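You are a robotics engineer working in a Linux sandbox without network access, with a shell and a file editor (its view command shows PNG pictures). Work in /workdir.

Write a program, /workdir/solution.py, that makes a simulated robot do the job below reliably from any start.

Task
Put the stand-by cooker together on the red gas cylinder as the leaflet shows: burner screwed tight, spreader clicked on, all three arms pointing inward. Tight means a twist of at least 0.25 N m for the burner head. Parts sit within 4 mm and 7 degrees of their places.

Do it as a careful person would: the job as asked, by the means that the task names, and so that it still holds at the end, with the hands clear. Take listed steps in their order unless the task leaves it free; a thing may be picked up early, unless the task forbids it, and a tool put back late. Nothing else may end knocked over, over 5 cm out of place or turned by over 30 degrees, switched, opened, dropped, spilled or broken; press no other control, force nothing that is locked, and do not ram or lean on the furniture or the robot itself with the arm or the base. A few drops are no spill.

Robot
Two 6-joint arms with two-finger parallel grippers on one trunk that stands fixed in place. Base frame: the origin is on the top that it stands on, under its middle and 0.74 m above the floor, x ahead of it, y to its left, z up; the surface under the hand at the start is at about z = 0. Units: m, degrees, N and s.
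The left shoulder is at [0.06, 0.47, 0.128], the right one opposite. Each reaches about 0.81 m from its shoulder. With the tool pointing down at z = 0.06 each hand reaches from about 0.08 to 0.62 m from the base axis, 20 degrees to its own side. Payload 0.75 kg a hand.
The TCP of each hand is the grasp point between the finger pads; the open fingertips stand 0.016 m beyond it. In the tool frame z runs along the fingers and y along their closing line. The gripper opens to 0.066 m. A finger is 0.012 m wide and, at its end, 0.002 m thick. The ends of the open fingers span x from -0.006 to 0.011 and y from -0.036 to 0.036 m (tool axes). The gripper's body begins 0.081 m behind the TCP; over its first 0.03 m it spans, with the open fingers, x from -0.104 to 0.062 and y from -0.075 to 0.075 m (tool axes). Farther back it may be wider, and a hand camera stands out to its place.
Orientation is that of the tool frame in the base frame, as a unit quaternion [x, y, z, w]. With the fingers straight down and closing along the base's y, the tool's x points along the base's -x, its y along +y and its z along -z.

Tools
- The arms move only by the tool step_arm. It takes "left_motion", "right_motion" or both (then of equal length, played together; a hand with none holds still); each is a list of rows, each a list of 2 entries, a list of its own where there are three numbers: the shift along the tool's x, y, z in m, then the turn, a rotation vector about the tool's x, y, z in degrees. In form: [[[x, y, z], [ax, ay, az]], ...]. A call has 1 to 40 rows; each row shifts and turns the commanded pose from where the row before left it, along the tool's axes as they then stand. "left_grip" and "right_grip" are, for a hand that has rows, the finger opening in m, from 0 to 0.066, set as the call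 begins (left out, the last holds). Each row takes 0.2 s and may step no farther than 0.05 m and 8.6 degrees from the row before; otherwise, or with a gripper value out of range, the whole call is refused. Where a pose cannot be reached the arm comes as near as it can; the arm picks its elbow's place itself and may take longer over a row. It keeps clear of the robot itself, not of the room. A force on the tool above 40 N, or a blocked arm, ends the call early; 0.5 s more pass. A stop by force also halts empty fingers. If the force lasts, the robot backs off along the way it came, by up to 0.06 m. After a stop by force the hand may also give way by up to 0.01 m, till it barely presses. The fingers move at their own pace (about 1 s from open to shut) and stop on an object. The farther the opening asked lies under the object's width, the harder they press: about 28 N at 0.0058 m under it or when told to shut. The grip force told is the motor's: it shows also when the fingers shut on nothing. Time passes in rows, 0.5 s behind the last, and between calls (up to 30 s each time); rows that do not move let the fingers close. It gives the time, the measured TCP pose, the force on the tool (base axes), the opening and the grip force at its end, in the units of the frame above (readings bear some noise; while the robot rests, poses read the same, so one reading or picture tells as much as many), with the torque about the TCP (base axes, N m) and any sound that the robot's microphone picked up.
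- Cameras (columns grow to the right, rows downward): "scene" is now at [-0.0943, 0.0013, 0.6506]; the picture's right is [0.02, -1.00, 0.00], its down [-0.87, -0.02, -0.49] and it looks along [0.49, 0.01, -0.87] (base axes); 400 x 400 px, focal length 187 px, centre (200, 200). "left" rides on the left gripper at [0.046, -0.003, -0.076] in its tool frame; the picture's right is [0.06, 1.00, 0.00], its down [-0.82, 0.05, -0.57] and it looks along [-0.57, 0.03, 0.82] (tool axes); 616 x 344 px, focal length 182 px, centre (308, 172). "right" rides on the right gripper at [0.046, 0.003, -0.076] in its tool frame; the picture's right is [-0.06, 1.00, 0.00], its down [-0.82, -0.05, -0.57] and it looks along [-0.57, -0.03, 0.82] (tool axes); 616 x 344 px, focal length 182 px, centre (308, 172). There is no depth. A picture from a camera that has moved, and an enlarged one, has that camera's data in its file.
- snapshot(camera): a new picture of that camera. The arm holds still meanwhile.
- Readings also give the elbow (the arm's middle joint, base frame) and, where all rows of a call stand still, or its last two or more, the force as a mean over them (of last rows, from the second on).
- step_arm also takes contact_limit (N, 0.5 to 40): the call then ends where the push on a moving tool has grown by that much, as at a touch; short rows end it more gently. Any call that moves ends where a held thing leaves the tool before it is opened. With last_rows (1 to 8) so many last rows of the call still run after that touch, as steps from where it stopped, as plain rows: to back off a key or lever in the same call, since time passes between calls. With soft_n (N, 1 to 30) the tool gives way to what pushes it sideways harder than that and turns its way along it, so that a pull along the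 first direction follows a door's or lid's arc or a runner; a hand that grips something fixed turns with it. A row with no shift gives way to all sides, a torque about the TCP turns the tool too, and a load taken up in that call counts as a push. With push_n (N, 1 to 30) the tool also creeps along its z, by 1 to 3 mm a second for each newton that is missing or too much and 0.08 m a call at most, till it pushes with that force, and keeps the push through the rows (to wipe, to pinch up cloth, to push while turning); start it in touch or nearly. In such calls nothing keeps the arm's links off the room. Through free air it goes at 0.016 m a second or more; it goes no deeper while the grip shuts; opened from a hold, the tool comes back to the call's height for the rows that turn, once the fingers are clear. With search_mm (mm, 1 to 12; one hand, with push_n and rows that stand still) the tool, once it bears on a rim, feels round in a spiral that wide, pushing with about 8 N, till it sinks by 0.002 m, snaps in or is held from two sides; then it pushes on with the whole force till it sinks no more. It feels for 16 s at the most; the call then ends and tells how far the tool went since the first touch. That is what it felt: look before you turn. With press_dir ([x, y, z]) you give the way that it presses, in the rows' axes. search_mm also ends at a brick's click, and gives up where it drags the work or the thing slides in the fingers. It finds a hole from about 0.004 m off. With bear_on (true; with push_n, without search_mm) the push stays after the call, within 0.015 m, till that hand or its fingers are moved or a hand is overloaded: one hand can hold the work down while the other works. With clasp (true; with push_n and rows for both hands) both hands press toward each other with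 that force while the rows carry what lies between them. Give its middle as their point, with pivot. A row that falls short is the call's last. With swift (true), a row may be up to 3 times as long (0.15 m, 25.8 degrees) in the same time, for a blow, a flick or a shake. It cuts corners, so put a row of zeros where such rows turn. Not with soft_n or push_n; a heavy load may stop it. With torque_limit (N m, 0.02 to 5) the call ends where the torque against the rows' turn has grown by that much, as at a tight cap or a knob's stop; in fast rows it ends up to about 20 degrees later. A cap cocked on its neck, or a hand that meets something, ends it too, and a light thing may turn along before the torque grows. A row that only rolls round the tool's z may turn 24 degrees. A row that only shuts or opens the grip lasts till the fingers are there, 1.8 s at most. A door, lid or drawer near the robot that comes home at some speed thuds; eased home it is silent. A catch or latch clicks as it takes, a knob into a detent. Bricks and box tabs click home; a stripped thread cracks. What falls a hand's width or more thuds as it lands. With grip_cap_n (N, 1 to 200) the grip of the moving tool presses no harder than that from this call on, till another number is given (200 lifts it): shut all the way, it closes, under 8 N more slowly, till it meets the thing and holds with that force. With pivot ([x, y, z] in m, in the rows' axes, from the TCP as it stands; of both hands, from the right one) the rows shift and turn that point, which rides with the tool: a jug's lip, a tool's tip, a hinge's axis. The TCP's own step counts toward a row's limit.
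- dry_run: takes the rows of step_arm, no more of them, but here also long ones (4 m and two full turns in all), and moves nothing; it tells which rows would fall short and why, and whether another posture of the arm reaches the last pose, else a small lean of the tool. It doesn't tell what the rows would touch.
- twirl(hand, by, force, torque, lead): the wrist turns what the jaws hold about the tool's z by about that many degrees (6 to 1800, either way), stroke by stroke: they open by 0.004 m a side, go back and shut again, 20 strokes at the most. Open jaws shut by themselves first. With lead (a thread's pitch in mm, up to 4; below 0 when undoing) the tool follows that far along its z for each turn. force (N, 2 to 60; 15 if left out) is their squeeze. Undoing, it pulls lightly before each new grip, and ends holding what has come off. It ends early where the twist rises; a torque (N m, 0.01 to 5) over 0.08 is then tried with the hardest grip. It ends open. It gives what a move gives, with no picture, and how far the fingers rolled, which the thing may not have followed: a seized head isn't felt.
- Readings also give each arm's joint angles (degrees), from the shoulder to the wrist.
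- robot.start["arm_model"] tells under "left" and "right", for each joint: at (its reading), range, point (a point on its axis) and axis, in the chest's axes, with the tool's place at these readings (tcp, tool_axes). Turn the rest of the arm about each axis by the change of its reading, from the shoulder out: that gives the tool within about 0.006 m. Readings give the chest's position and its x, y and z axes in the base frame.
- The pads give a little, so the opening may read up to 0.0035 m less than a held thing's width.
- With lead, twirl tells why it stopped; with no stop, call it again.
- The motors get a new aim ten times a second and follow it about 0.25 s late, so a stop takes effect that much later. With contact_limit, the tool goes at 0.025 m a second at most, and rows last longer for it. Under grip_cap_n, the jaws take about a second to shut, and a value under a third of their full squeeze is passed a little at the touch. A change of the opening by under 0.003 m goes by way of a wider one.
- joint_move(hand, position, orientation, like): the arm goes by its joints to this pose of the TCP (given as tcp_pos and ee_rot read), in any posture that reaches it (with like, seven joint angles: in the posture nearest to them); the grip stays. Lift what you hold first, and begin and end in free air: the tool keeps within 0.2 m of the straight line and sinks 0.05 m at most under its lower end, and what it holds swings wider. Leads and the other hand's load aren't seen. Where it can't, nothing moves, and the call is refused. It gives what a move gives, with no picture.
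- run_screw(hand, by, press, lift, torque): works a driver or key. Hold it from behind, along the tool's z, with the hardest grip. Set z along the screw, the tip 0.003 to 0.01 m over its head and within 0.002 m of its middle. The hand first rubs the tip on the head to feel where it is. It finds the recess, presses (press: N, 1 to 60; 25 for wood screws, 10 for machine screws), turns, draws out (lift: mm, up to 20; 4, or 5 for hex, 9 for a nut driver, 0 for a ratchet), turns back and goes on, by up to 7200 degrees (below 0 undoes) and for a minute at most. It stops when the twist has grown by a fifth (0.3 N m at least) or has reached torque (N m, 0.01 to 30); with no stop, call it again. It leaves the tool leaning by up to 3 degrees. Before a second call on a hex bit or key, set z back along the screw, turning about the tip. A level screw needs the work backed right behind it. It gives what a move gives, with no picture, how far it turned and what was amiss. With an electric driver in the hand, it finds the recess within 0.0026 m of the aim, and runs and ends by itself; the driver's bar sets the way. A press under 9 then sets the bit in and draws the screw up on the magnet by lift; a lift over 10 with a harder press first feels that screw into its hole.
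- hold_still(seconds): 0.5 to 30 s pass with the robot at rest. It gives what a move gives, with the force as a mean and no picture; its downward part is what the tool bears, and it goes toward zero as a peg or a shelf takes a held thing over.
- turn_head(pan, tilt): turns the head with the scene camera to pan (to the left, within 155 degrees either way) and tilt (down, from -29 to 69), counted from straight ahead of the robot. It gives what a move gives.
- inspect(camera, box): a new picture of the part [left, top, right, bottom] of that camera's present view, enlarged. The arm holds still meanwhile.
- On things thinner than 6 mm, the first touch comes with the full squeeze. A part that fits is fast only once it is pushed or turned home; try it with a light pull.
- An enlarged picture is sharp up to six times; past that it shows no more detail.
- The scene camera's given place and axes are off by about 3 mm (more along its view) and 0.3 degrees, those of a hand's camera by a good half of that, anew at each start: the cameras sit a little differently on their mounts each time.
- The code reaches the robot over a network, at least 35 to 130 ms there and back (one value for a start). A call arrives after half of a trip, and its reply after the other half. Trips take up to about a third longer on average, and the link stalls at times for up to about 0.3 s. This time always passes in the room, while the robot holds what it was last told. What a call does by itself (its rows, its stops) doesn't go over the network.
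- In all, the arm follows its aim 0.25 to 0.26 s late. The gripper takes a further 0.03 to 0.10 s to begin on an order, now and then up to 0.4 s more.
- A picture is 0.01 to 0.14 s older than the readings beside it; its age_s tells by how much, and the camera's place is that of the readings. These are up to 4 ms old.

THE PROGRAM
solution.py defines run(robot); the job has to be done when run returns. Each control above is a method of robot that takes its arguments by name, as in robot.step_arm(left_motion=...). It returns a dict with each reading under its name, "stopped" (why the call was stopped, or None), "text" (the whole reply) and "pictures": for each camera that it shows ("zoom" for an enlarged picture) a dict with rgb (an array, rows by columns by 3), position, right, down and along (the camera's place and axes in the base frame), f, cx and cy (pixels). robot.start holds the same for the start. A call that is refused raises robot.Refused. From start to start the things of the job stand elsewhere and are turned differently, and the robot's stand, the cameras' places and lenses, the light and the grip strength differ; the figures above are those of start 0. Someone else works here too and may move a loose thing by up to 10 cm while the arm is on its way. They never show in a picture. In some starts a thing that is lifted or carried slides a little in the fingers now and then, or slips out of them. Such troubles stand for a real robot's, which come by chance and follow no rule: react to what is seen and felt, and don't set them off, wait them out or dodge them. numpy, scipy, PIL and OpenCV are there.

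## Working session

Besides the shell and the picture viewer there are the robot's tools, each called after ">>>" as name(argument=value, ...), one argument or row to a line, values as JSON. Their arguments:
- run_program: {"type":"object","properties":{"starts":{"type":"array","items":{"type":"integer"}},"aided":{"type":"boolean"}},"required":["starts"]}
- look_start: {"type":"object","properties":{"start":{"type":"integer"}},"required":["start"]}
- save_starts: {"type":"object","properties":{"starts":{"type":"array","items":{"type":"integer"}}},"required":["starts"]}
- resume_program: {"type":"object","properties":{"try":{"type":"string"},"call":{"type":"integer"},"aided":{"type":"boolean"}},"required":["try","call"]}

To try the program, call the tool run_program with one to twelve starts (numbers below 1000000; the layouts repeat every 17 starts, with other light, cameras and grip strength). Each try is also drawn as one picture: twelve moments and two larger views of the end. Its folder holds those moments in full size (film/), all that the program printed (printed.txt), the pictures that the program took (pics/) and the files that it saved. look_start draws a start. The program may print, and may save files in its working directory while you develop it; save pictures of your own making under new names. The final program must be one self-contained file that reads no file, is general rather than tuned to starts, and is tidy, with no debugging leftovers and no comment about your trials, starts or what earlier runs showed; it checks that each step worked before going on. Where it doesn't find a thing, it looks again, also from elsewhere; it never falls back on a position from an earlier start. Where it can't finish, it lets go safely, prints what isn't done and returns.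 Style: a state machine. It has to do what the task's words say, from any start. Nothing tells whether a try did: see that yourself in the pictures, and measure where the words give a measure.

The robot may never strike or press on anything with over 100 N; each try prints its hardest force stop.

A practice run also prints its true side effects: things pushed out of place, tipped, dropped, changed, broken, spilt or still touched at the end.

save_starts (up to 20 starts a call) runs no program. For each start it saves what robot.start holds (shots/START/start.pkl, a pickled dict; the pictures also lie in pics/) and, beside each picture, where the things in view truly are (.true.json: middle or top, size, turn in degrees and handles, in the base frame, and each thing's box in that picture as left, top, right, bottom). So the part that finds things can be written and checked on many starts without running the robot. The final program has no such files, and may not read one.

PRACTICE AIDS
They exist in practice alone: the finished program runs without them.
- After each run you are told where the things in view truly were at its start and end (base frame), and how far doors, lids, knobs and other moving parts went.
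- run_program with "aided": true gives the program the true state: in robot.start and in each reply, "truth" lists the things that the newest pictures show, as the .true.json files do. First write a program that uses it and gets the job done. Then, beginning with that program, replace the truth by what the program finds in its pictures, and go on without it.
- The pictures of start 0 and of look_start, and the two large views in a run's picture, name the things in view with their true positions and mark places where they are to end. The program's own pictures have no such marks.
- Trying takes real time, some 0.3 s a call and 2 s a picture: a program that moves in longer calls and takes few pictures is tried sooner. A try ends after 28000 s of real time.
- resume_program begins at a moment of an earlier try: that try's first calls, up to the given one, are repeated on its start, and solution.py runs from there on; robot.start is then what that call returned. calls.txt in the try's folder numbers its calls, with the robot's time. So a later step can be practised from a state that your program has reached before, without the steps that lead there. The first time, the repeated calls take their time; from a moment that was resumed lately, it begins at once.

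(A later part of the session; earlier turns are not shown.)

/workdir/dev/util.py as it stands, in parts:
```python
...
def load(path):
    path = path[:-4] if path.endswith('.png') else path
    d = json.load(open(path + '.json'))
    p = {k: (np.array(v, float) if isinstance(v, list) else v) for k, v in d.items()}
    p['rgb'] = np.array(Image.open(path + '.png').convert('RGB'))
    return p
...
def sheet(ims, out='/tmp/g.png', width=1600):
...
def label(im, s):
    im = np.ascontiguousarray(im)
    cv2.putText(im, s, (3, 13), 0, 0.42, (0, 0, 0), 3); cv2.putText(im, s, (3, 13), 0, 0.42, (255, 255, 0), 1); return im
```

>>> run_program(
  starts=[170,171,172,173,174,175,176,177,178],
  aided=true,
)

```text
start 170: the program ran to its end; ended at 8 s after 10 calls; force stops 0; side effects: none; picture: runs/017_start170/film.png
truly, at the start (base frame, m): small gas cylinder middle [0.315, 0.045, 0.089], turned -86.0 degrees; wind shield middle [0.12, 0.14, 0.017], turned 137.0 degrees; pot support arm middle [0.213, -0.154, 0.073], turned -86.0 degrees; pot support arm middle [0.268, -0.151, 0.073], turned -86.0 degrees; pot support arm middle [0.323, -0.147, 0.073], turned -86.0 degrees; burner head middle [0.489, 0.112, 0.032], turned -152.0 degrees; flame spreader middle [0.387, 0.247, 0.014], turned 72.0 degrees; arm holder middle [0.268, -0.155, 0.026], turned -86.0 degrees; burner board middle [0.427, 0.225, 0.011], turned -84.0 degrees; fresh quail egg middle [0.3, -0.305, 0.023], turned 139.0 degrees; fresh quail egg middle [0.25, -0.305, 0.023], turned 127.0 degrees; fresh quail egg middle [0.3, -0.355, 0.023], turned -177.0 degrees; fresh quail egg middle [0.25, -0.355, 0.023], turned 49.0 degrees; pulp egg holder middle [0.275, -0.355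, 0.007], turned -90.0 degrees; upper egg tier middle [0.445, -0.345, 0.01], turned -90.0 degrees; napkin middle [0.421, 0.406, 0.017], its own corners [[0.494, 0.496, 0.005], [0.331, 0.504, 0.005], [0.328, 0.309, 0.005], [0.52, 0.309, 0.031]], 43% lying open
truly, at the end (base frame, m): small gas cylinder middle [0.315, 0.045, 0.089], turned -86.0 degrees; wind shield middle [0.12, 0.14, 0.017], turned 137.0 degrees; pot support arm middle [0.213, -0.154, 0.073], turned -86.0 degrees; pot support arm middle [0.268, -0.151, 0.073], turned -86.0 degrees; pot support arm middle [0.323, -0.147, 0.073], turned -86.0 degrees; burner head middle [0.489, 0.112, 0.032], turned -152.0 degrees; flame spreader middle [0.387, 0.247, 0.014], turned 72.0 degrees; fresh quail egg middle [0.25, -0.405, 0.023], turned 5.0 degrees; fresh quail egg middle [0.3, -0.405, 0.023], turned -147.0 degrees; fresh quail egg middle [0.25, -0.355, 0.023], turned 49.0 degrees; fresh quail egg middle [0.3, -0.355, 0.023], turned -177.0 degrees; fresh quail egg middle [0.25, -0.305, 0.023], turned 127.0 degrees; pulp egg holder middle [0.275, -0.355, 0.007], turned -90.0 degrees; fresh quail egg middle [0.3, -0.305, 0.023], turned 139.0 degrees; egg rack base middle [0.34, -0.56, 0.016], turned -90.0 degrees; napkin middle [0.421, 0.406, 0.017], its own corners [[0.494, 0.496, 0.005], [0.331, 0.504, 0.005], [0.328, 0.309, 0.005], [0.52, 0.309, 0.031]], 43% lying open

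start 171: the program ran to its end; ended at 6 s after 10 calls; force stops 0; side effects: none; picture: runs/017_start171/film.png
truly, at the start (base frame, m): small gas cylinder middle [0.351, 0.148, 0.089], turned 178.0 degrees; wind shield middle [0.106, 0.267, 0.017], turned -3.0 degrees; pot support arm middle [0.156, -0.04, 0.073], turned -124.0 degrees; pot support arm middle [0.202, -0.07, 0.073], turned -124.0 degrees; pot support arm middle [0.248, -0.101, 0.073], turned -124.0 degrees; burner head middle [0.1, 0.154, 0.032], turned 76.0 degrees; flame spreader middle [0.334, 0.359, 0.01], turned -150.0 degrees; burner board middle [0.371, 0.301, 0.011], turned -91.0 degrees; napkin middle [0.371, 0.506, 0.017], its own corners [[0.444, 0.596, 0.005], [0.282, 0.603, 0.005], [0.278, 0.408, 0.005], [0.47, 0.409, 0.031]], 43% lying open; egg rack base middle [0.29, -0.46, 0.016], turned -90.0 degrees; stand-by cooker leaflet middle [0.601, 0.213, 0.133], turned -93.0 degrees; washing tray middle [0.373, 0.605, 0.02], turned -90.0 degrees; fresh quail egg middle [0.25, -0.305, 0.023], turned -147.0 degrees; fresh quail egg middle [0.2, -0.305, 0.023], turned 5.0 degrees; fresh quail egg middle [0.25, -0.255, 0.023], turned -177.0 degrees; fresh quail egg middle [0.2, -0.255, 0.023], turned 49.0 degrees
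truly, at the end (base frame, m): small gas cylinder middle [0.351, 0.148, 0.089], turned 178.0 degrees; wind shield middle [0.106, 0.267, 0.017], turned -3.0 degrees; pot support arm middle [0.156, -0.04, 0.073], turned -124.0 degrees; pot support arm middle [0.202, -0.07, 0.073], turned -124.0 degrees; pot support arm middle [0.248, -0.101, 0.073], turned -124.0 degrees; burner head middle [0.1, 0.154, 0.032], turned 76.0 degrees; flame spreader middle [0.334, 0.359, 0.01], turned -150.0 degrees; egg rack base middle [0.29, -0.46, 0.016], turned -90.0 degrees; fresh quail egg middle [0.2, -0.305, 0.023], turned 5.0 degrees; fresh quail egg middle [0.25, -0.305, 0.023], turned -147.0 degrees; napkin middle [0.371, 0.506, 0.017], its own corners [[0.444, 0.596, 0.005], [0.282, 0.603, 0.005], [0.278, 0.408, 0.005], [0.47, 0.409, 0.031]], 43% lying open; fresh quail egg middle [0.2, -0.255, 0.023], turned 49.0 degrees; fresh quail egg middle [0.25, -0.255, 0.023], turned -177.0 degrees; pulp egg holder middle [0.225, -0.255, 0.007], turned -90.0 degrees; washing tray middle [0.373, 0.605, 0.02], turned -90.0 degrees; burner board middle [0.371, 0.301, 0.011], turned -91.0 degrees

start 172: the program ran to its end; ended at 8 s after 10 calls; force stops 0; side effects: none; picture: runs/017_start172/film.png
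truly, at the start (base frame, m): small gas cylinder middle [0.306, 0.08, 0.089], turned -99.0 degrees; wind shield middle [0.072, 0.161, 0.017], turned -173.0 degrees; pot support arm middle [0.298, -0.114, 0.073], turned -105.0 degrees; pot support arm middle [0.351, -0.128, 0.073], turned -105.0 degrees; pot support arm middle [0.404, -0.142, 0.073], turned -105.0 degrees; burner head middle [0.456, 0.311, 0.024], turned -7.0 degrees; flame spreader middle [0.248, 0.279, 0.006], turned 154.0 degrees; arm holder middle [0.35, -0.132, 0.026], turned -105.0 degrees; burner board middle [0.397, 0.249, 0.011], turned -90.0 degrees; fresh quail egg middle [0.25, -0.255, 0.023], turned 139.0 degrees; fresh quail egg middle [0.2, -0.255, 0.023], turned 127.0 degrees; stand-by cooker leaflet middle [0.609, 0.096, 0.133], turned -91.0 degrees; fresh quail egg middle [0.25, -0.305, 0.023], turned -177.0 degrees; fresh quail egg middle [0.2, -0.305, 0.023], turned 49.0 degrees; pulp egg holder middle [0.225, -0.305, 0.007], turned -90.0 degrees; upper egg tier middle [0.395, -0.295, 0.01], turned -90.0 degrees
truly, at the end (base frame, m): small gas cylinder middle [0.306, 0.08, 0.089], turned -99.0 degrees; wind shield middle [0.072, 0.161, 0.017], turned -173.0 degrees; pot support arm middle [0.298, -0.114, 0.073], turned -105.0 degrees; pot support arm middle [0.351, -0.128, 0.073], turned -105.0 degrees; pot support arm middle [0.404, -0.142, 0.073], turned -105.0 degrees; burner head middle [0.456, 0.311, 0.024], turned -7.0 degrees; flame spreader middle [0.248, 0.279, 0.006], turned 154.0 degrees; fresh quail egg middle [0.2, -0.355, 0.023], turned 5.0 degrees; fresh quail egg middle [0.25, -0.355, 0.023], turned -147.0 degrees; egg rack base middle [0.29, -0.51,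 0.016], turned -90.0 degrees; fresh quail egg middle [0.2, -0.305, 0.023], turned 49.0 degrees; fresh quail egg middle [0.25, -0.305, 0.023], turned -177.0 degrees; napkin middle [0.371, 0.458, 0.017], its own corners [[0.443, 0.549, 0.005], [0.281, 0.556, 0.005], [0.278, 0.361, 0.005], [0.471, 0.362, 0.031]], 43% lying open; pulp egg holder middle [0.225, -0.305, 0.007], turned -90.0 degrees; fresh quail egg middle [0.2, -0.255, 0.023], turned 127.0 degrees; fresh quail egg middle [0.25, -0.255, 0.023], turned 139.0 degrees

start 173: the program ran to its end; ended at 8 s after 10 calls; force stops 0; side effects: none; picture: runs/017_start173/film.png
truly, at the start (base frame, m): small gas cylinder middle [0.327, 0.007, 0.089], turned -90.0 degrees; wind shield middle [0.226, 0.198, 0.017], turned 177.0 degrees; pot support arm middle [0.224, -0.15, 0.073], turned -101.0 degrees; pot support arm middle [0.278, -0.16, 0.073], turned -101.0 degrees; pot support arm middle [0.332, -0.171, 0.073], turned -101.0 degrees; burner head middle [0.49, 0.219, 0.024], turned -25.0 degrees; flame spreader middle [0.388, 0.166, 0.014], turned -98.0 degrees; arm holder middle [0.277, -0.165, 0.026], turned -101.0 degrees; burner board middle [0.428, 0.16, 0.011], turned -98.0 degrees; fresh quail egg middle [0.3, -0.355, 0.023], turned 139.0 degrees; fresh quail egg middle [0.25, -0.355, 0.023], turned 127.0 degrees; fresh quail egg middle [0.3, -0.405, 0.023], turned -177.0 degrees; fresh quail egg middle [0.25, -0.405, 0.023], turned 49.0 degrees; pulp egg holder middle [0.275, -0.405, 0.007], turned -90.0 degrees; fresh quail egg middle [0.3, -0.455, 0.023], turned -147.0 degrees; fresh quail egg middle [0.25, -0.455, 0.023], turned 5.0 degrees
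truly, at the end (base frame, m): small gas cylinder middle [0.327, 0.007, 0.089], turned -90.0 degrees; wind shield middle [0.226, 0.198, 0.017], turned 177.0 degrees; pot support arm middle [0.224, -0.15, 0.073], turned -101.0 degrees; pot support arm middle [0.278, -0.16, 0.073], turned -101.0 degrees; pot support arm middle [0.332, -0.171, 0.073], turned -101.0 degrees; burner head middle [0.49, 0.219, 0.024], turned -25.0 degrees; flame spreader middle [0.388, 0.166, 0.014], turned -98.0 degrees; fresh quail egg middle [0.25, -0.455, 0.023], turned 5.0 degrees; fresh quail egg middle [0.25, -0.405, 0.023], turned 49.0 degrees; fresh quail egg middle [0.3, -0.455, 0.023], turned -147.0 degrees; fresh quail egg middle [0.3, -0.405, 0.023], turned -177.0 degrees; fresh quail egg middle [0.25, -0.355, 0.023], turned 127.0 degrees; fresh quail egg middle [0.3, -0.355, 0.023], turned 139.0 degrees; pulp egg holder middle [0.275, -0.405, 0.007], turned -90.0 degrees; egg rack base middle [0.34, -0.61, 0.016], turned -90.0 degrees; washing tray middle [0.423, 0.457, 0.02], turned -90.0 degrees

start 174: the program ran to its end; ended at 8 s after 10 calls; force stops 0; side effects: none; picture: runs/017_start174/film.png
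truly, at the start (base frame, m): small gas cylinder middle [0.224, -0.033, 0.089], turned -82.0 degrees; wind shield middle [0.142, 0.211, 0.017], turned 163.0 degrees; pot support arm middle [0.323, -0.196, 0.073], turned -106.0 degrees; pot support arm middle [0.376, -0.211, 0.073], turned -106.0 degrees; pot support arm middle [0.429, -0.226, 0.073], turned -106.0 degrees; burner head middle [0.412, -0.104, 0.032], turned 8.0 degrees; flame spreader middle [0.357, 0.192, 0.014], turned -94.0 degrees; arm holder middle [0.375, -0.215, 0.026], turned -106.0 degrees; burner board middle [0.396, 0.172, 0.011], turned -75.0 degrees; fresh quail egg middle [0.25, -0.355, 0.023], turned 139.0 degrees; fresh quail egg middle [0.2, -0.355, 0.023], turned 127.0 degrees; fresh quail egg middle [0.25, -0.405, 0.023], turned -177.0 degrees; fresh quail egg middle [0.2, -0.405, 0.023], turned 49.0 degrees; upper egg tier middle [0.395, -0.395, 0.01], turned -90.0 degrees; pulp egg holder middle [0.225, -0.405, 0.007], turned -90.0 degrees; stand-by cooker leaflet middle [0.604, -0.021, 0.133], turned -91.0 degrees
truly, at the end (base frame, m): small gas cylinder middle [0.224, -0.033, 0.089], turned -82.0 degrees; wind shield middle [0.142, 0.211, 0.017], turned 163.0 degrees; pot support arm middle [0.323, -0.196, 0.073], turned -106.0 degrees; pot support arm middle [0.376, -0.211, 0.073], turned -106.0 degrees; pot support arm middle [0.429, -0.226, 0.073], turned -106.0 degrees; burner head middle [0.412, -0.104, 0.032], turned 8.0 degrees; flame spreader middle [0.357, 0.192, 0.014], turned -94.0 degrees; fresh quail egg middle [0.2, -0.455, 0.023], turned 5.0 degrees; fresh quail egg middle [0.25, -0.455, 0.023], turned -147.0 degrees; fresh quail egg middle [0.2, -0.405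, 0.023], turned 49.0 degrees; fresh quail egg middle [0.25, -0.405, 0.023], turned -177.0 degrees; fresh quail egg middle [0.2, -0.355, 0.023], turned 127.0 degrees; fresh quail egg middle [0.25, -0.355, 0.023], turned 139.0 degrees; pulp egg holder middle [0.225, -0.405, 0.007], turned -90.0 degrees; egg rack base middle [0.29, -0.61, 0.016], turned -90.0 degrees; washing tray middle [0.373, 0.455, 0.02], turned -90.0 degrees

start 175: the program ran to its end; ended at 7 s after 10 calls; force stops 0; side effects: none; picture: runs/017_start175/film.png
truly, at the start (base frame, m): small gas cylinder middle [0.304, 0.06, 0.089], turned -89.0 degrees; wind shield middle [0.108, 0.168, 0.017], turned 161.0 degrees; pot support arm middle [0.307, -0.088, 0.073], turned -90.0 degrees; pot support arm middle [0.362, -0.088, 0.073], turned -90.0 degrees; pot support arm middle [0.417, -0.088, 0.073], turned -90.0 degrees; burner head middle [0.485, 0.215, 0.04], turned 89.0 degrees; flame spreader middle [0.456, 0.318, 0.006], turned -88.0 degrees; arm holder middle [0.362, -0.092, 0.026], turned -90.0 degrees; burner board middle [0.452, 0.246, 0.011], turned -92.0 degrees; fresh quail egg middle [0.25, -0.255, 0.023], turned 127.0 degrees; fresh quail egg middle [0.3, -0.255, 0.023], turned 139.0 degrees; fresh quail egg middle [0.25, -0.305, 0.023], turned 49.0 degrees; fresh quail egg middle [0.3, -0.305, 0.023], turned -177.0 degrees; pulp egg holder middle [0.275, -0.305, 0.007], turned -90.0 degrees; fresh quail egg middle [0.25, -0.355, 0.023], turned 5.0 degrees; fresh quail egg middle [0.3, -0.355, 0.023], turned -147.0 degrees
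truly, at the end (base frame, m): small gas cylinder middle [0.304, 0.06, 0.089], turned -89.0 degrees; wind shield middle [0.108, 0.168, 0.017], turned 161.0 degrees; pot support arm middle [0.307, -0.088, 0.073], turned -90.0 degrees; pot support arm middle [0.362, -0.088, 0.073], turned -90.0 degrees; pot support arm middle [0.417, -0.088, 0.073], turned -90.0 degrees; burner head middle [0.485, 0.215, 0.04], turned 89.0 degrees; flame spreader middle [0.456, 0.318, 0.006], turned -88.0 degrees; fresh quail egg middle [0.25, -0.355, 0.023], turned 5.0 degrees; fresh quail egg middle [0.3, -0.355, 0.023], turned -147.0 degrees; fresh quail egg middle [0.25, -0.305, 0.023], turned 49.0 degrees; egg rack base middle [0.34, -0.51, 0.016], turned -90.0 degrees; fresh quail egg middle [0.3, -0.305, 0.023], turned -177.0 degrees; pulp egg holder middle [0.275, -0.305, 0.007], turned -90.0 degrees; fresh quail egg middle [0.25, -0.255, 0.023], turned 127.0 degrees; fresh quail egg middle [0.3, -0.255, 0.023], turned 139.0 degrees; napkin middle [0.421, 0.456, 0.017], its own corners [[0.494, 0.546, 0.005], [0.331, 0.554, 0.005], [0.328, 0.359, 0.005], [0.52, 0.359, 0.031]], 43% lying open

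start 176: the program ran to its end; ended at 7 s after 10 calls; force stops 0; side effects: none; picture: runs/017_start176/film.png
truly, at the start (base frame, m): small gas cylinder middle [0.292, -0.039, 0.089], turned -86.0 degrees; wind shield middle [0.154, 0.159, 0.017], turned 157.0 degrees; pot support arm middle [0.307, -0.205, 0.073], turned -92.0 degrees; pot support arm middle [0.362, -0.208, 0.073], turned -92.0 degrees; pot support arm middle [0.417, -0.21, 0.073], turned -92.0 degrees; burner head middle [0.444, -0.009, 0.032], turned 33.0 degrees; flame spreader middle [0.361, 0.142, 0.014], turned -13.0 degrees; arm holder middle [0.362, -0.212, 0.026], turned -92.0 degrees; fresh quail egg middle [0.25, -0.355, 0.023], turned 139.0 degrees; burner board middle [0.369, 0.157, 0.011], turned -91.0 degrees; fresh quail egg middle [0.2, -0.355, 0.023], turned 127.0 degrees; fresh quail egg middle [0.25, -0.405, 0.023], turned -177.0 degrees; upper egg tier middle [0.395, -0.395, 0.01], turned -90.0 degrees; fresh quail egg middle [0.2, -0.405, 0.023], turned 49.0 degrees; pulp egg holder middle [0.225, -0.405, 0.007], turned -90.0 degrees; fresh quail egg middle [0.25, -0.455, 0.023], turned -147.0 degrees
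truly, at the end (base frame, m): small gas cylinder middle [0.292, -0.039, 0.089], turned -86.0 degrees; wind shield middle [0.154, 0.159, 0.017], turned 157.0 degrees; pot support arm middle [0.307, -0.205, 0.073], turned -92.0 degrees; pot support arm middle [0.362, -0.208, 0.073], turned -92.0 degrees; pot support arm middle [0.417, -0.21, 0.073], turned -92.0 degrees; burner head middle [0.444, -0.009, 0.032], turned 33.0 degrees; flame spreader middle [0.361, 0.142, 0.014], turned -13.0 degrees; fresh quail egg middle [0.2, -0.455, 0.023], turned 5.0 degrees; fresh quail egg middle [0.25, -0.455, 0.023], turned -147.0 degrees; fresh quail egg middle [0.2, -0.405, 0.023], turned 49.0 degrees; fresh quail egg middle [0.25, -0.405, 0.023], turned -177.0 degrees; fresh quail egg middle [0.2, -0.355, 0.023], turned 127.0 degrees; fresh quail egg middle [0.25, -0.355, 0.023], turned 139.0 degrees; pulp egg holder middle [0.225, -0.405, 0.007], turned -90.0 degrees; egg rack base middle [0.29, -0.61, 0.016], turned -90.0 degrees; washing tray middle [0.373, 0.455, 0.02], turned -90.0 degrees

start 177: the program ran to its end; ended at 8 s after 10 calls; force stops 0; side effects: none; picture: runs/017_start177/film.png
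truly, at the start (base frame, m): small gas cylinder middle [0.266, 0.075, 0.089], turned -81.0 degrees; wind shield middle [0.229, 0.256, 0.017], turned -91.0 degrees; pot support arm middle [0.23, -0.12, 0.073], turned -74.0 degrees; pot support arm middle [0.283, -0.105, 0.073], turned -74.0 degrees; pot support arm middle [0.336, -0.091, 0.073], turned -74.0 degrees; burner head middle [0.437, 0.112, 0.032], turned 77.0 degrees; flame spreader middle [0.343, 0.281, 0.014], turned 171.0 degrees; arm holder middle [0.284, -0.11, 0.026], turned -74.0 degrees; burner board middle [0.403, 0.288, 0.011], turned -95.0 degrees; fresh quail egg middle [0.25, -0.255, 0.023], turned 139.0 degrees; fresh quail egg middle [0.2, -0.255, 0.023], turned 127.0 degrees; fresh quail egg middle [0.25, -0.305, 0.023], turned -177.0 degrees; fresh quail egg middle [0.2, -0.305, 0.023], turned 49.0 degrees; napkin middle [0.371, 0.456, 0.017], its own corners [[0.444, 0.546, 0.005], [0.281, 0.554, 0.005], [0.278, 0.359, 0.005], [0.47, 0.359, 0.031]], 43% lying open; pulp egg holder middle [0.225, -0.305, 0.007], turned -90.0 degrees; stand-by cooker leaflet middle [0.602, 0.03, 0.133], turned -92.0 degrees
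truly, at the end (base frame, m): small gas cylinder middle [0.266, 0.075, 0.089], turned -81.0 degrees; wind shield middle [0.229, 0.256, 0.017], turned -91.0 degrees; pot support arm middle [0.23, -0.12, 0.073], turned -74.0 degrees; pot support arm middle [0.283, -0.105, 0.073], turned -74.0 degrees; pot support arm middle [0.336, -0.091, 0.073], turned -74.0 degrees; burner head middle [0.437, 0.112, 0.032], turned 77.0 degrees; flame spreader middle [0.343, 0.281, 0.014], turned 171.0 degrees; fresh quail egg middle [0.2, -0.355, 0.023], turned 5.0 degrees; fresh quail egg middle [0.25, -0.355, 0.023], turned -147.0 degrees; egg rack base middle [0.29, -0.51, 0.016], turned -90.0 degrees; fresh quail egg middle [0.2, -0.305, 0.023], turned 49.0 degrees; fresh quail egg middle [0.25, -0.305, 0.023], turned -177.0 degrees; napkin middle [0.371, 0.456, 0.017], its own corners [[0.444, 0.546, 0.005], [0.281, 0.554, 0.005], [0.278, 0.359, 0.005], [0.47, 0.359, 0.031]], 43% lying open; pulp egg holder middle [0.225, -0.305, 0.007], turned -90.0 degrees; fresh quail egg middle [0.2, -0.255, 0.023], turned 127.0 degrees; fresh quail egg middle [0.25, -0.255, 0.023], turned 139.0 degrees

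start 178: the program ran to its end; ended at 8 s after 10 calls; force stops 0; side effects: none; picture: runs/017_start178/film.png
truly, at the start (base frame, m): small gas cylinder middle [0.299, -0.016, 0.089], turned -81.0 degrees; wind shield middle [0.199, 0.175, 0.017], turned -67.0 degrees; pot support arm middle [0.291, -0.186, 0.073], turned -106.0 degrees; pot support arm middle [0.343, -0.201, 0.073], turned -106.0 degrees; pot support arm middle [0.396, -0.217, 0.073], turned -106.0 degrees; burner head middle [0.48, 0.029, 0.032], turned 50.0 degrees; flame spreader middle [0.435, 0.16, 0.014], turned -23.0 degrees; arm holder middle [0.342, -0.206, 0.026], turned -106.0 degrees; fresh quail egg middle [0.3, -0.355, 0.023], turned 139.0 degrees; fresh quail egg middle [0.25, -0.355, 0.023], turned 127.0 degrees; fresh quail egg middle [0.3, -0.405, 0.023], turned -177.0 degrees; fresh quail egg middle [0.25, -0.405, 0.023], turned 49.0 degrees; burner board middle [0.441, 0.155, 0.011], turned -87.0 degrees; pulp egg holder middle [0.275, -0.405, 0.007], turned -90.0 degrees; fresh quail egg middle [0.3, -0.455, 0.023], turned -147.0 degrees; fresh quail egg middle [0.25, -0.455, 0.023], turned 5.0 degrees
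truly, at the end (base frame, m): small gas cylinder middle [0.299, -0.016, 0.089], turned -81.0 degrees; wind shield middle [0.199, 0.175, 0.017], turned -67.0 degrees; pot support arm middle [0.291, -0.186, 0.073], turned -106.0 degrees; pot support arm middle [0.343, -0.201, 0.073], turned -106.0 degrees; pot support arm middle [0.396, -0.217, 0.073], turned -106.0 degrees; burner head middle [0.48, 0.029, 0.032], turned 50.0 degrees; flame spreader middle [0.435, 0.16, 0.014], turned -23.0 degrees; fresh quail egg middle [0.25, -0.455, 0.023], turned 5.0 degrees; fresh quail egg middle [0.25, -0.405, 0.023], turned 49.0 degrees; fresh quail egg middle [0.3, -0.455, 0.023], turned -147.0 degrees; fresh quail egg middle [0.3, -0.405, 0.023], turned -177.0 degrees; fresh quail egg middle [0.25, -0.355, 0.023], turned 127.0 degrees; fresh quail egg middle [0.3, -0.355, 0.023], turned 139.0 degrees; pulp egg holder middle [0.275, -0.405, 0.007], turned -90.0 degrees; egg rack base middle [0.34, -0.61, 0.016], turned -90.0 degrees; washing tray middle [0.423, 0.455, 0.02], turned -90.0 degrees
```

```bash
ls /workdir/runs
```

```text
002_start1
003_start0
004_start1
004_start12
004_start2
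004_start3
004_start5
005_start0
006_start0
006_start14
006_start7
007_start0
008_start0
009_start15
010_start15
011_start15
012_start15
013_start15
013_start32
014_start15
015_start15
016_start7
017_start170
017_start171
017_start172
017_start173
017_start174
017_start175
017_start176
017_start177
017_start178
```

>>> run_program(
  starts=[179,180,181,182,183,184,185,186],
  aided=true,
)

```text
start 179: the program ran to its end; ended at 8 s after 10 calls; force stops 0; side effects: none; picture: runs/018_start179/film.png
truly, at the start (base frame, m): small gas cylinder middle [0.304, 0.026, 0.089], turned -98.0 degrees; wind shield middle [0.185, 0.26, 0.017], turned 3.0 degrees; pot support arm middle [0.343, -0.166, 0.073], turned -99.0 degrees; pot support arm middle [0.398, -0.175, 0.073], turned -99.0 degrees; pot support arm middle [0.452, -0.183, 0.073], turned -99.0 degrees; burner head middle [0.542, 0.218, 0.032], turned -15.0 degrees; flame spreader middle [0.355, 0.2, 0.014], turned 137.0 degrees; arm holder middle [0.397, -0.179, 0.026], turned -99.0 degrees; fresh quail egg middle [0.3, -0.305, 0.023], turned 139.0 degrees; fresh quail egg middle [0.25, -0.305, 0.023], turned 127.0 degrees; fresh quail egg middle [0.3, -0.355, 0.023], turned -177.0 degrees; fresh quail egg middle [0.25, -0.355, 0.023], turned 49.0 degrees; pulp egg holder middle [0.275, -0.355, 0.007], turned -90.0 degrees; burner board middle [0.404, 0.226, 0.011], turned -97.0 degrees; fresh quail egg middle [0.3, -0.405, 0.023], turned -147.0 degrees; fresh quail egg middle [0.25, -0.405, 0.023], turned 5.0 degrees
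truly, at the end (base frame, m): small gas cylinder middle [0.304, 0.026, 0.089], turned -98.0 degrees; wind shield middle [0.185, 0.26, 0.017], turned 3.0 degrees; pot support arm middle [0.343, -0.166, 0.073], turned -99.0 degrees; pot support arm middle [0.398, -0.175, 0.073], turned -99.0 degrees; pot support arm middle [0.452, -0.183, 0.073], turned -99.0 degrees; burner head middle [0.542, 0.218, 0.032], turned -15.0 degrees; flame spreader middle [0.355, 0.2, 0.014], turned 137.0 degrees; fresh quail egg middle [0.25, -0.405, 0.023], turned 5.0 degrees; fresh quail egg middle [0.3, -0.405, 0.023], turned -147.0 degrees; fresh quail egg middle [0.25, -0.355, 0.023], turned 49.0 degrees; fresh quail egg middle [0.3, -0.355, 0.023], turned -177.0 degrees; fresh quail egg middle [0.25, -0.305, 0.023], turned 127.0 degrees; pulp egg holder middle [0.275, -0.355, 0.007], turned -90.0 degrees; fresh quail egg middle [0.3, -0.305, 0.023], turned 139.0 degrees; egg rack base middle [0.34, -0.56, 0.016], turned -90.0 degrees; napkin middle [0.421, 0.406, 0.017], its own corners [[0.494, 0.496, 0.005], [0.331, 0.504, 0.005], [0.328, 0.309, 0.005], [0.52, 0.309, 0.031]], 43% lying open

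start 180: the program ran to its end; ended at 6 s after 10 calls; force stops 0; side effects: none; picture: runs/018_start180/film.png
truly, at the start (base frame, m): small gas cylinder middle [0.315, 0.174, 0.089], turned -98.0 degrees; wind shield middle [0.223, 0.402, 0.017], turned -100.0 degrees; pot support arm middle [0.287, -0.024, 0.073], turned -81.0 degrees; pot support arm middle [0.341, -0.015, 0.073], turned -81.0 degrees; pot support arm middle [0.395, -0.007, 0.073], turned -81.0 degrees; burner head middle [0.475, 0.12, 0.032], turned -13.0 degrees; flame spreader middle [0.473, 0.206, 0.006], turned 104.0 degrees; egg rack base middle [0.34, -0.41, 0.016], turned -90.0 degrees; fresh quail egg middle [0.3, -0.255, 0.023], turned -147.0 degrees; fresh quail egg middle [0.25, -0.255, 0.023], turned 5.0 degrees; burner board middle [0.43, 0.352, 0.011], turned -90.0 degrees; arm holder middle [0.342, -0.02, 0.026], turned -81.0 degrees; fresh quail egg middle [0.3, -0.205, 0.023], turned -177.0 degrees; fresh quail egg middle [0.25, -0.205, 0.023], turned 49.0 degrees; pulp egg holder middle [0.275, -0.205, 0.007], turned -90.0 degrees; boiling rack leaflet middle [0.659, -0.41, 0.133], turned -90.0 degrees
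truly, at the end (base frame, m): small gas cylinder middle [0.315, 0.174, 0.089], turned -98.0 degrees; wind shield middle [0.223, 0.402, 0.017], turned -100.0 degrees; pot support arm middle [0.287, -0.024, 0.073], turned -81.0 degrees; pot support arm middle [0.341, -0.015, 0.073], turned -81.0 degrees; pot support arm middle [0.395, -0.007, 0.073], turned -81.0 degrees; burner head middle [0.475, 0.12, 0.032], turned -13.0 degrees; flame spreader middle [0.473, 0.206, 0.006], turned 104.0 degrees; egg rack base middle [0.34, -0.41, 0.016], turned -90.0 degrees; fresh quail egg middle [0.25, -0.255, 0.023], turned 5.0 degrees; fresh quail egg middle [0.3, -0.255, 0.023], turned -147.0 degrees; napkin middle [0.421, 0.556, 0.017], its own corners [[0.494, 0.646, 0.005], [0.332, 0.653, 0.005], [0.328, 0.458, 0.005], [0.52, 0.459, 0.031]], 43% lying open; fresh quail egg middle [0.25, -0.205, 0.023], turned 49.0 degrees; fresh quail egg middle [0.3, -0.205, 0.023], turned -177.0 degrees; burner board middle [0.43, 0.352, 0.011], turned -90.0 degrees; pulp egg holder middle [0.275, -0.205, 0.007], turned -90.0 degrees; fresh quail egg middle [0.25, -0.155, 0.023], turned 127.0 degrees

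start 181: the program ran to its end; ended at 8 s after 10 calls; force stops 0; side effects: none; picture: runs/018_start181/film.png
truly, at the start (base frame, m): small gas cylinder middle [0.299, 0.106, 0.089], turned -89.0 degrees; wind shield middle [0.187, 0.292, 0.017], turned -147.0 degrees; pot support arm middle [0.255, -0.118, 0.073], turned -92.0 degrees; pot support arm middle [0.31, -0.119, 0.073], turned -92.0 degrees; pot support arm middle [0.365, -0.121, 0.073], turned -92.0 degrees; burner head middle [0.451, -0.05, 0.032], turned 121.0 degrees; flame spreader middle [0.448, 0.128, 0.006], turned -14.0 degrees; arm holder middle [0.31, -0.124, 0.026], turned -92.0 degrees; fresh quail egg middle [0.3, -0.255, 0.023], turned 139.0 degrees; fresh quail egg middle [0.25, -0.255, 0.023], turned 127.0 degrees; fresh quail egg middle [0.3, -0.305, 0.023], turned -177.0 degrees; burner board middle [0.43, 0.252, 0.011], turned -90.0 degrees; fresh quail egg middle [0.25, -0.305, 0.023], turned 49.0 degrees; pulp egg holder middle [0.275, -0.305, 0.007], turned -90.0 degrees; fresh quail egg middle [0.3, -0.355, 0.023], turned -147.0 degrees; upper egg tier middle [0.445, -0.295, 0.01], turned -90.0 degrees
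truly, at the end (base frame, m): small gas cylinder middle [0.299, 0.106, 0.089], turned -89.0 degrees; wind shield middle [0.187, 0.292, 0.017], turned -147.0 degrees; pot support arm middle [0.255, -0.118, 0.073], turned -92.0 degrees; pot support arm middle [0.31, -0.119, 0.073], turned -92.0 degrees; pot support arm middle [0.365, -0.121, 0.073], turned -92.0 degrees; burner head middle [0.451, -0.05, 0.032], turned 121.0 degrees; flame spreader middle [0.448, 0.128, 0.006], turned -14.0 degrees; fresh quail egg middle [0.25, -0.355, 0.023], turned 5.0 degrees; fresh quail egg middle [0.3, -0.355, 0.023], turned -147.0 degrees; fresh quail egg middle [0.25, -0.305, 0.023], turned 49.0 degrees; egg rack base middle [0.34, -0.51, 0.016], turned -90.0 degrees; fresh quail egg middle [0.3, -0.305, 0.023], turned -177.0 degrees; pulp egg holder middle [0.275, -0.305, 0.007], turned -90.0 degrees; fresh quail egg middle [0.25, -0.255, 0.023], turned 127.0 degrees; fresh quail egg middle [0.3, -0.255, 0.023], turned 139.0 degrees; napkin middle [0.421, 0.456, 0.017], its own corners [[0.494, 0.546, 0.005], [0.331, 0.554, 0.005], [0.328, 0.359, 0.005], [0.52, 0.359, 0.031]], 43% lying open

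start 182: the program ran to its end; ended at 8 s after 10 calls; force stops 0; side effects: none; picture: runs/018_start182/film.png
truly, at the start (base frame, m): small gas cylinder middle [0.248, 0.035, 0.089], turned -103.0 degrees; wind shield middle [0.141, 0.235, 0.017], turned 13.0 degrees; pot support arm middle [0.207, -0.154, 0.073], turned -80.0 degrees; pot support arm middle [0.261, -0.145, 0.073], turned -80.0 degrees; pot support arm middle [0.315, -0.136, 0.073], turned -80.0 degrees; burner head middle [0.413, -0.122, 0.032], turned 138.0 degrees; flame spreader middle [0.381, 0.254, 0.012], turned 96.0 degrees; arm holder middle [0.262, -0.149, 0.026], turned -80.0 degrees; burner board middle [0.348, 0.21, 0.011], turned -98.0 degrees; stand-by cooker leaflet middle [0.586, 0.062, 0.133], turned -90.0 degrees; fresh quail egg middle [0.25, -0.305, 0.023], turned 139.0 degrees; fresh quail egg middle [0.2, -0.305, 0.023], turned 127.0 degrees; fresh quail egg middle [0.25, -0.355, 0.023], turned -177.0 degrees; upper egg tier middle [0.395, -0.345, 0.01], turned -90.0 degrees; fresh quail egg middle [0.2, -0.355, 0.023], turned 49.0 degrees; napkin middle [0.371, 0.406, 0.017], its own corners [[0.444, 0.496, 0.005], [0.281, 0.504, 0.005], [0.278, 0.309, 0.005], [0.47, 0.309, 0.031]], 43% lying open
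truly, at the end (base frame, m): small gas cylinder middle [0.248, 0.035, 0.089], turned -103.0 degrees; wind shield middle [0.141, 0.235, 0.017], turned 13.0 degrees; pot support arm middle [0.207, -0.154, 0.073], turned -80.0 degrees; pot support arm middle [0.261, -0.145, 0.073], turned -80.0 degrees; pot support arm middle [0.315, -0.136, 0.073], turned -80.0 degrees; burner head middle [0.413, -0.122, 0.032], turned 138.0 degrees; flame spreader middle [0.381, 0.254, 0.012], turned 96.0 degrees; fresh quail egg middle [0.2, -0.405, 0.023], turned 5.0 degrees; fresh quail egg middle [0.25, -0.405, 0.023], turned -147.0 degrees; fresh quail egg middle [0.2, -0.355, 0.023], turned 49.0 degrees; fresh quail egg middle [0.25, -0.355, 0.023], turned -177.0 degrees; fresh quail egg middle [0.2, -0.305, 0.023], turned 127.0 degrees; pulp egg holder middle [0.225, -0.355, 0.007], turned -90.0 degrees; egg rack base middle [0.29, -0.56, 0.016], turned -90.0 degrees; fresh quail egg middle [0.25, -0.305, 0.023], turned 139.0 degrees; napkin middle [0.371, 0.406, 0.017], its own corners [[0.444, 0.496, 0.005], [0.281, 0.504, 0.005], [0.278, 0.309, 0.005], [0.47, 0.309, 0.031]], 43% lying open

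start 183: the program ran to its end; ended at 9 s after 10 calls; force stops 0; side effects: none; picture: runs/018_start183/film.png
truly, at the start (base frame, m): small gas cylinder middle [0.342, 0.11, 0.089], turned -90.0 degrees; wind shield middle [0.127, 0.121, 0.017], turned -46.0 degrees; pot support arm middle [0.302, -0.09, 0.073], turned -83.0 degrees; pot support arm middle [0.357, -0.083, 0.073], turned -83.0 degrees; pot support arm middle [0.411, -0.076, 0.073], turned -83.0 degrees; burner head middle [0.482, 0.224, 0.032], turned -95.0 degrees; flame spreader middle [0.346, 0.309, 0.014], turned 13.0 degrees; arm holder middle [0.357, -0.087, 0.026], turned -83.0 degrees; fresh quail egg middle [0.3, -0.205, 0.023], turned 139.0 degrees; fresh quail egg middle [0.25, -0.205, 0.023], turned 127.0 degrees; fresh quail egg middle [0.3, -0.255, 0.023], turned -177.0 degrees; fresh quail egg middle [0.25, -0.255, 0.023], turned 49.0 degrees; burner board middle [0.408, 0.323, 0.011], turned -109.0 degrees; pulp egg holder middle [0.275, -0.255, 0.007], turned -90.0 degrees; fresh quail egg middle [0.3, -0.305, 0.023], turned -147.0 degrees; fresh quail egg middle [0.25, -0.305, 0.023], turned 5.0 degrees
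truly, at the end (base frame, m): small gas cylinder middle [0.342, 0.11, 0.089], turned -90.0 degrees; wind shield middle [0.127, 0.121, 0.017], turned -46.0 degrees; pot support arm middle [0.302, -0.09, 0.073], turned -83.0 degrees; pot support arm middle [0.357, -0.083, 0.073], turned -83.0 degrees; pot support arm middle [0.411, -0.076, 0.073], turned -83.0 degrees; burner head middle [0.482, 0.224, 0.032], turned -95.0 degrees; flame spreader middle [0.346, 0.309, 0.014], turned 13.0 degrees; egg rack base middle [0.34, -0.46, 0.016], turned -90.0 degrees; fresh quail egg middle [0.25, -0.305, 0.023], turned 5.0 degrees; fresh quail egg middle [0.3, -0.305, 0.023], turned -147.0 degrees; fresh quail egg middle [0.25, -0.255, 0.023], turned 49.0 degrees; fresh quail egg middle [0.3, -0.255, 0.023], turned -177.0 degrees; napkin middle [0.421, 0.506, 0.017], its own corners [[0.494, 0.596, 0.005], [0.331, 0.604, 0.005], [0.328, 0.409, 0.005], [0.52, 0.409, 0.031]], 43% lying open; pulp egg holder middle [0.275, -0.255, 0.007], turned -90.0 degrees; fresh quail egg middle [0.25, -0.205, 0.023], turned 127.0 degrees; burner board middle [0.408, 0.323, 0.011], turned -109.0 degrees

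start 184: the program ran to its end; ended at 8 s after 10 calls; force stops 0; side effects: none; picture: runs/018_start184/film.png
truly, at the start (base frame, m): small gas cylinder middle [0.313, 0.033, 0.089], turned -78.0 degrees; wind shield middle [0.092, 0.25, 0.017], turned 168.0 degrees; pot support arm middle [0.255, -0.168, 0.073], turned -94.0 degrees; pot support arm middle [0.31, -0.173, 0.073], turned -94.0 degrees; pot support arm middle [0.365, -0.177, 0.073], turned -94.0 degrees; burner head middle [0.147, 0.062, 0.032], turned -46.0 degrees; flame spreader middle [0.364, 0.256, 0.014], turned 102.0 degrees; burner board middle [0.381, 0.219, 0.011], turned -82.0 degrees; arm holder middle [0.31, -0.177, 0.026], turned -94.0 degrees; fresh quail egg middle [0.25, -0.305, 0.023], turned 139.0 degrees; fresh quail egg middle [0.2, -0.305, 0.023], turned 127.0 degrees; fresh quail egg middle [0.25, -0.355, 0.023], turned -177.0 degrees; stand-by cooker leaflet middle [0.593, -0.029, 0.133], turned -89.0 degrees; fresh quail egg middle [0.2, -0.355, 0.023], turned 49.0 degrees; pulp egg holder middle [0.225, -0.355, 0.007], turned -90.0 degrees; napkin middle [0.371, 0.406, 0.017], its own corners [[0.444, 0.496, 0.005], [0.281, 0.504, 0.005], [0.278, 0.309, 0.005], [0.47, 0.309, 0.031]], 43% lying open
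truly, at the end (base frame, m): small gas cylinder middle [0.313, 0.033, 0.089], turned -78.0 degrees; wind shield middle [0.092, 0.25, 0.017], turned 168.0 degrees; pot support arm middle [0.255, -0.168, 0.073], turned -94.0 degrees; pot support arm middle [0.31, -0.173, 0.073], turned -94.0 degrees; pot support arm middle [0.365, -0.177, 0.073], turned -94.0 degrees; burner head middle [0.147, 0.062, 0.032], turned -46.0 degrees; flame spreader middle [0.364, 0.256, 0.014], turned 102.0 degrees; fresh quail egg middle [0.2, -0.405, 0.023], turned 5.0 degrees; fresh quail egg middle [0.25, -0.405, 0.023], turned -147.0 degrees; fresh quail egg middle [0.2, -0.355, 0.023], turned 49.0 degrees; fresh quail egg middle [0.25, -0.355, 0.023], turned -177.0 degrees; egg rack base middle [0.29, -0.56, 0.016], turned -90.0 degrees; fresh quail egg middle [0.2, -0.305, 0.023], turned 127.0 degrees; pulp egg holder middle [0.225, -0.355, 0.007], turned -90.0 degrees; fresh quail egg middle [0.25, -0.305, 0.023], turned 139.0 degrees; napkin middle [0.371, 0.406, 0.017], its own corners [[0.444, 0.496, 0.005], [0.281, 0.504, 0.005], [0.278, 0.309, 0.005], [0.47, 0.309, 0.031]], 43% lying open

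start 185: the program ran to its end; ended at 8 s after 10 calls; force stops 0; side effects: none; picture: runs/018_start185/film.png
truly, at the start (base frame, m): small gas cylinder middle [0.227, 0.068, 0.089], turned -91.0 degrees; wind shield middle [0.102, 0.261, 0.017], turned -86.0 degrees; pot support arm middle [0.122, -0.119, 0.073], turned -89.0 degrees; pot support arm middle [0.177, -0.118, 0.073], turned -89.0 degrees; pot support arm middle [0.232, -0.117, 0.073], turned -89.0 degrees; burner head middle [0.375, 0.171, 0.032], turned 52.0 degrees; flame spreader middle [0.277, 0.246, 0.014], turned 105.0 degrees; burner board middle [0.344, 0.231, 0.011], turned -87.0 degrees; arm holder middle [0.177, -0.122, 0.026], turned -89.0 degrees; stand-by cooker leaflet middle [0.537, 0.095, 0.133], turned -90.0 degrees; fresh quail egg middle [0.2, -0.255, 0.023], turned 139.0 degrees; fresh quail egg middle [0.15, -0.255, 0.023], turned 127.0 degrees; fresh quail egg middle [0.2, -0.305, 0.023], turned -177.0 degrees; upper egg tier middle [0.345, -0.295, 0.01], turned -90.0 degrees; fresh quail egg middle [0.15, -0.305, 0.023], turned 49.0 degrees; pulp egg holder middle [0.175, -0.305, 0.007], turned -90.0 degrees
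truly, at the end (base frame, m): small gas cylinder middle [0.227, 0.068, 0.089], turned -91.0 degrees; wind shield middle [0.102, 0.261, 0.017], turned -86.0 degrees; pot support arm middle [0.122, -0.119, 0.073], turned -89.0 degrees; pot support arm middle [0.177, -0.118, 0.073], turned -89.0 degrees; pot support arm middle [0.232, -0.117, 0.073], turned -89.0 degrees; burner head middle [0.375, 0.171, 0.032], turned 52.0 degrees; flame spreader middle [0.277, 0.246, 0.014], turned 105.0 degrees; egg rack base middle [0.24, -0.51, 0.016], turned -90.0 degrees; fresh quail egg middle [0.2, -0.355, 0.023], turned -147.0 degrees; fresh quail egg middle [0.15, -0.355, 0.023], turned 5.0 degrees; napkin middle [0.321, 0.456, 0.017], its own corners [[0.394, 0.546, 0.005], [0.231, 0.554, 0.005], [0.228, 0.359, 0.005], [0.42, 0.359, 0.031]], 43% lying open; fresh quail egg middle [0.2, -0.305, 0.023], turned -177.0 degrees; fresh quail egg middle [0.15, -0.305, 0.023], turned 49.0 degrees; pulp egg holder middle [0.175, -0.305, 0.007], turned -90.0 degrees; washing tray middle [0.323, 0.555, 0.02], turned -90.0 degrees; fresh quail egg middle [0.2, -0.255, 0.023], turned 139.0 degrees

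start 186: the program ran to its end; ended at 8 s after 10 calls; force stops 0; side effects: none; picture: runs/018_start186/film.png
truly, at the start (base frame, m): small gas cylinder middle [0.271, 0.018, 0.089], turned -90.0 degrees; wind shield middle [0.148, 0.206, 0.017], turned 168.0 degrees; pot support arm middle [0.289, -0.179, 0.073], turned -98.0 degrees; pot support arm middle [0.343, -0.187, 0.073], turned -98.0 degrees; pot support arm middle [0.397, -0.195, 0.073], turned -98.0 degrees; burner head middle [0.478, -0.028, 0.032], turned 42.0 degrees; flame spreader middle [0.423, 0.207, 0.014], turned -121.0 degrees; arm holder middle [0.342, -0.191, 0.026], turned -98.0 degrees; fresh quail egg middle [0.3, -0.305, 0.023], turned 139.0 degrees; fresh quail egg middle [0.25, -0.305, 0.023], turned 127.0 degrees; fresh quail egg middle [0.3, -0.355, 0.023], turned -177.0 degrees; fresh quail egg middle [0.25, -0.355, 0.023], turned 49.0 degrees; pulp egg holder middle [0.275, -0.355, 0.007], turned -90.0 degrees; burner board middle [0.436, 0.191, 0.011], turned -103.0 degrees; upper egg tier middle [0.445, -0.345, 0.01], turned -90.0 degrees; fresh quail egg middle [0.3, -0.405, 0.023], turned -147.0 degrees
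truly, at the end (base frame, m): small gas cylinder middle [0.271, 0.018, 0.089], turned -90.0 degrees; wind shield middle [0.148, 0.206, 0.017], turned 168.0 degrees; pot support arm middle [0.289, -0.179, 0.073], turned -98.0 degrees; pot support arm middle [0.343, -0.187, 0.073], turned -98.0 degrees; pot support arm middle [0.397, -0.195, 0.073], turned -98.0 degrees; burner head middle [0.478, -0.028, 0.032], turned 42.0 degrees; flame spreader middle [0.423, 0.207, 0.014], turned -121.0 degrees; fresh quail egg middle [0.25, -0.405, 0.023], turned 5.0 degrees; fresh quail egg middle [0.3, -0.405, 0.023], turned -147.0 degrees; fresh quail egg middle [0.25, -0.355, 0.023], turned 49.0 degrees; fresh quail egg middle [0.3, -0.355, 0.023], turned -177.0 degrees; fresh quail egg middle [0.25, -0.305, 0.023], turned 127.0 degrees; pulp egg holder middle [0.275, -0.355, 0.007], turned -90.0 degrees; egg rack base middle [0.34, -0.56, 0.016], turned -90.0 degrees; fresh quail egg middle [0.3, -0.305, 0.023], turned 139.0 degrees; napkin middle [0.421, 0.406, 0.017], its own corners [[0.494, 0.496, 0.005], [0.331, 0.504, 0.005], [0.328, 0.309, 0.005], [0.52, 0.309, 0.031]], 43% lying open
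```

```bash
cd /workdir/dev; python3 - <<'EOF'
from all import *
ims=[]
for n in (170,171,172,174,180,181):
    d=pickle.load(open(_g.glob(f'/workdir/runs/*_start{n}/data.pkl')[0],'rb')) if 0 else None
import glob
for n in (170,171,172,174,180,181):
    d=pickle.load(open(glob.glob(f'/workdir/runs/*_start{n}/data.pkl')[0],'rb'))
    ims+=[label(d['whole']['rgb'].copy(),str(n))]+[label(t['rgb'].copy(),f"{t['f']:.0f}") for t in d['tiles'][::-1]]
sheet(ims,width=2430)
im=Image.open('/tmp/g.png'); im.thumbnail((1900,1900)); im.save('/tmp/g.png')
EOF
```

```text
(no output)
```

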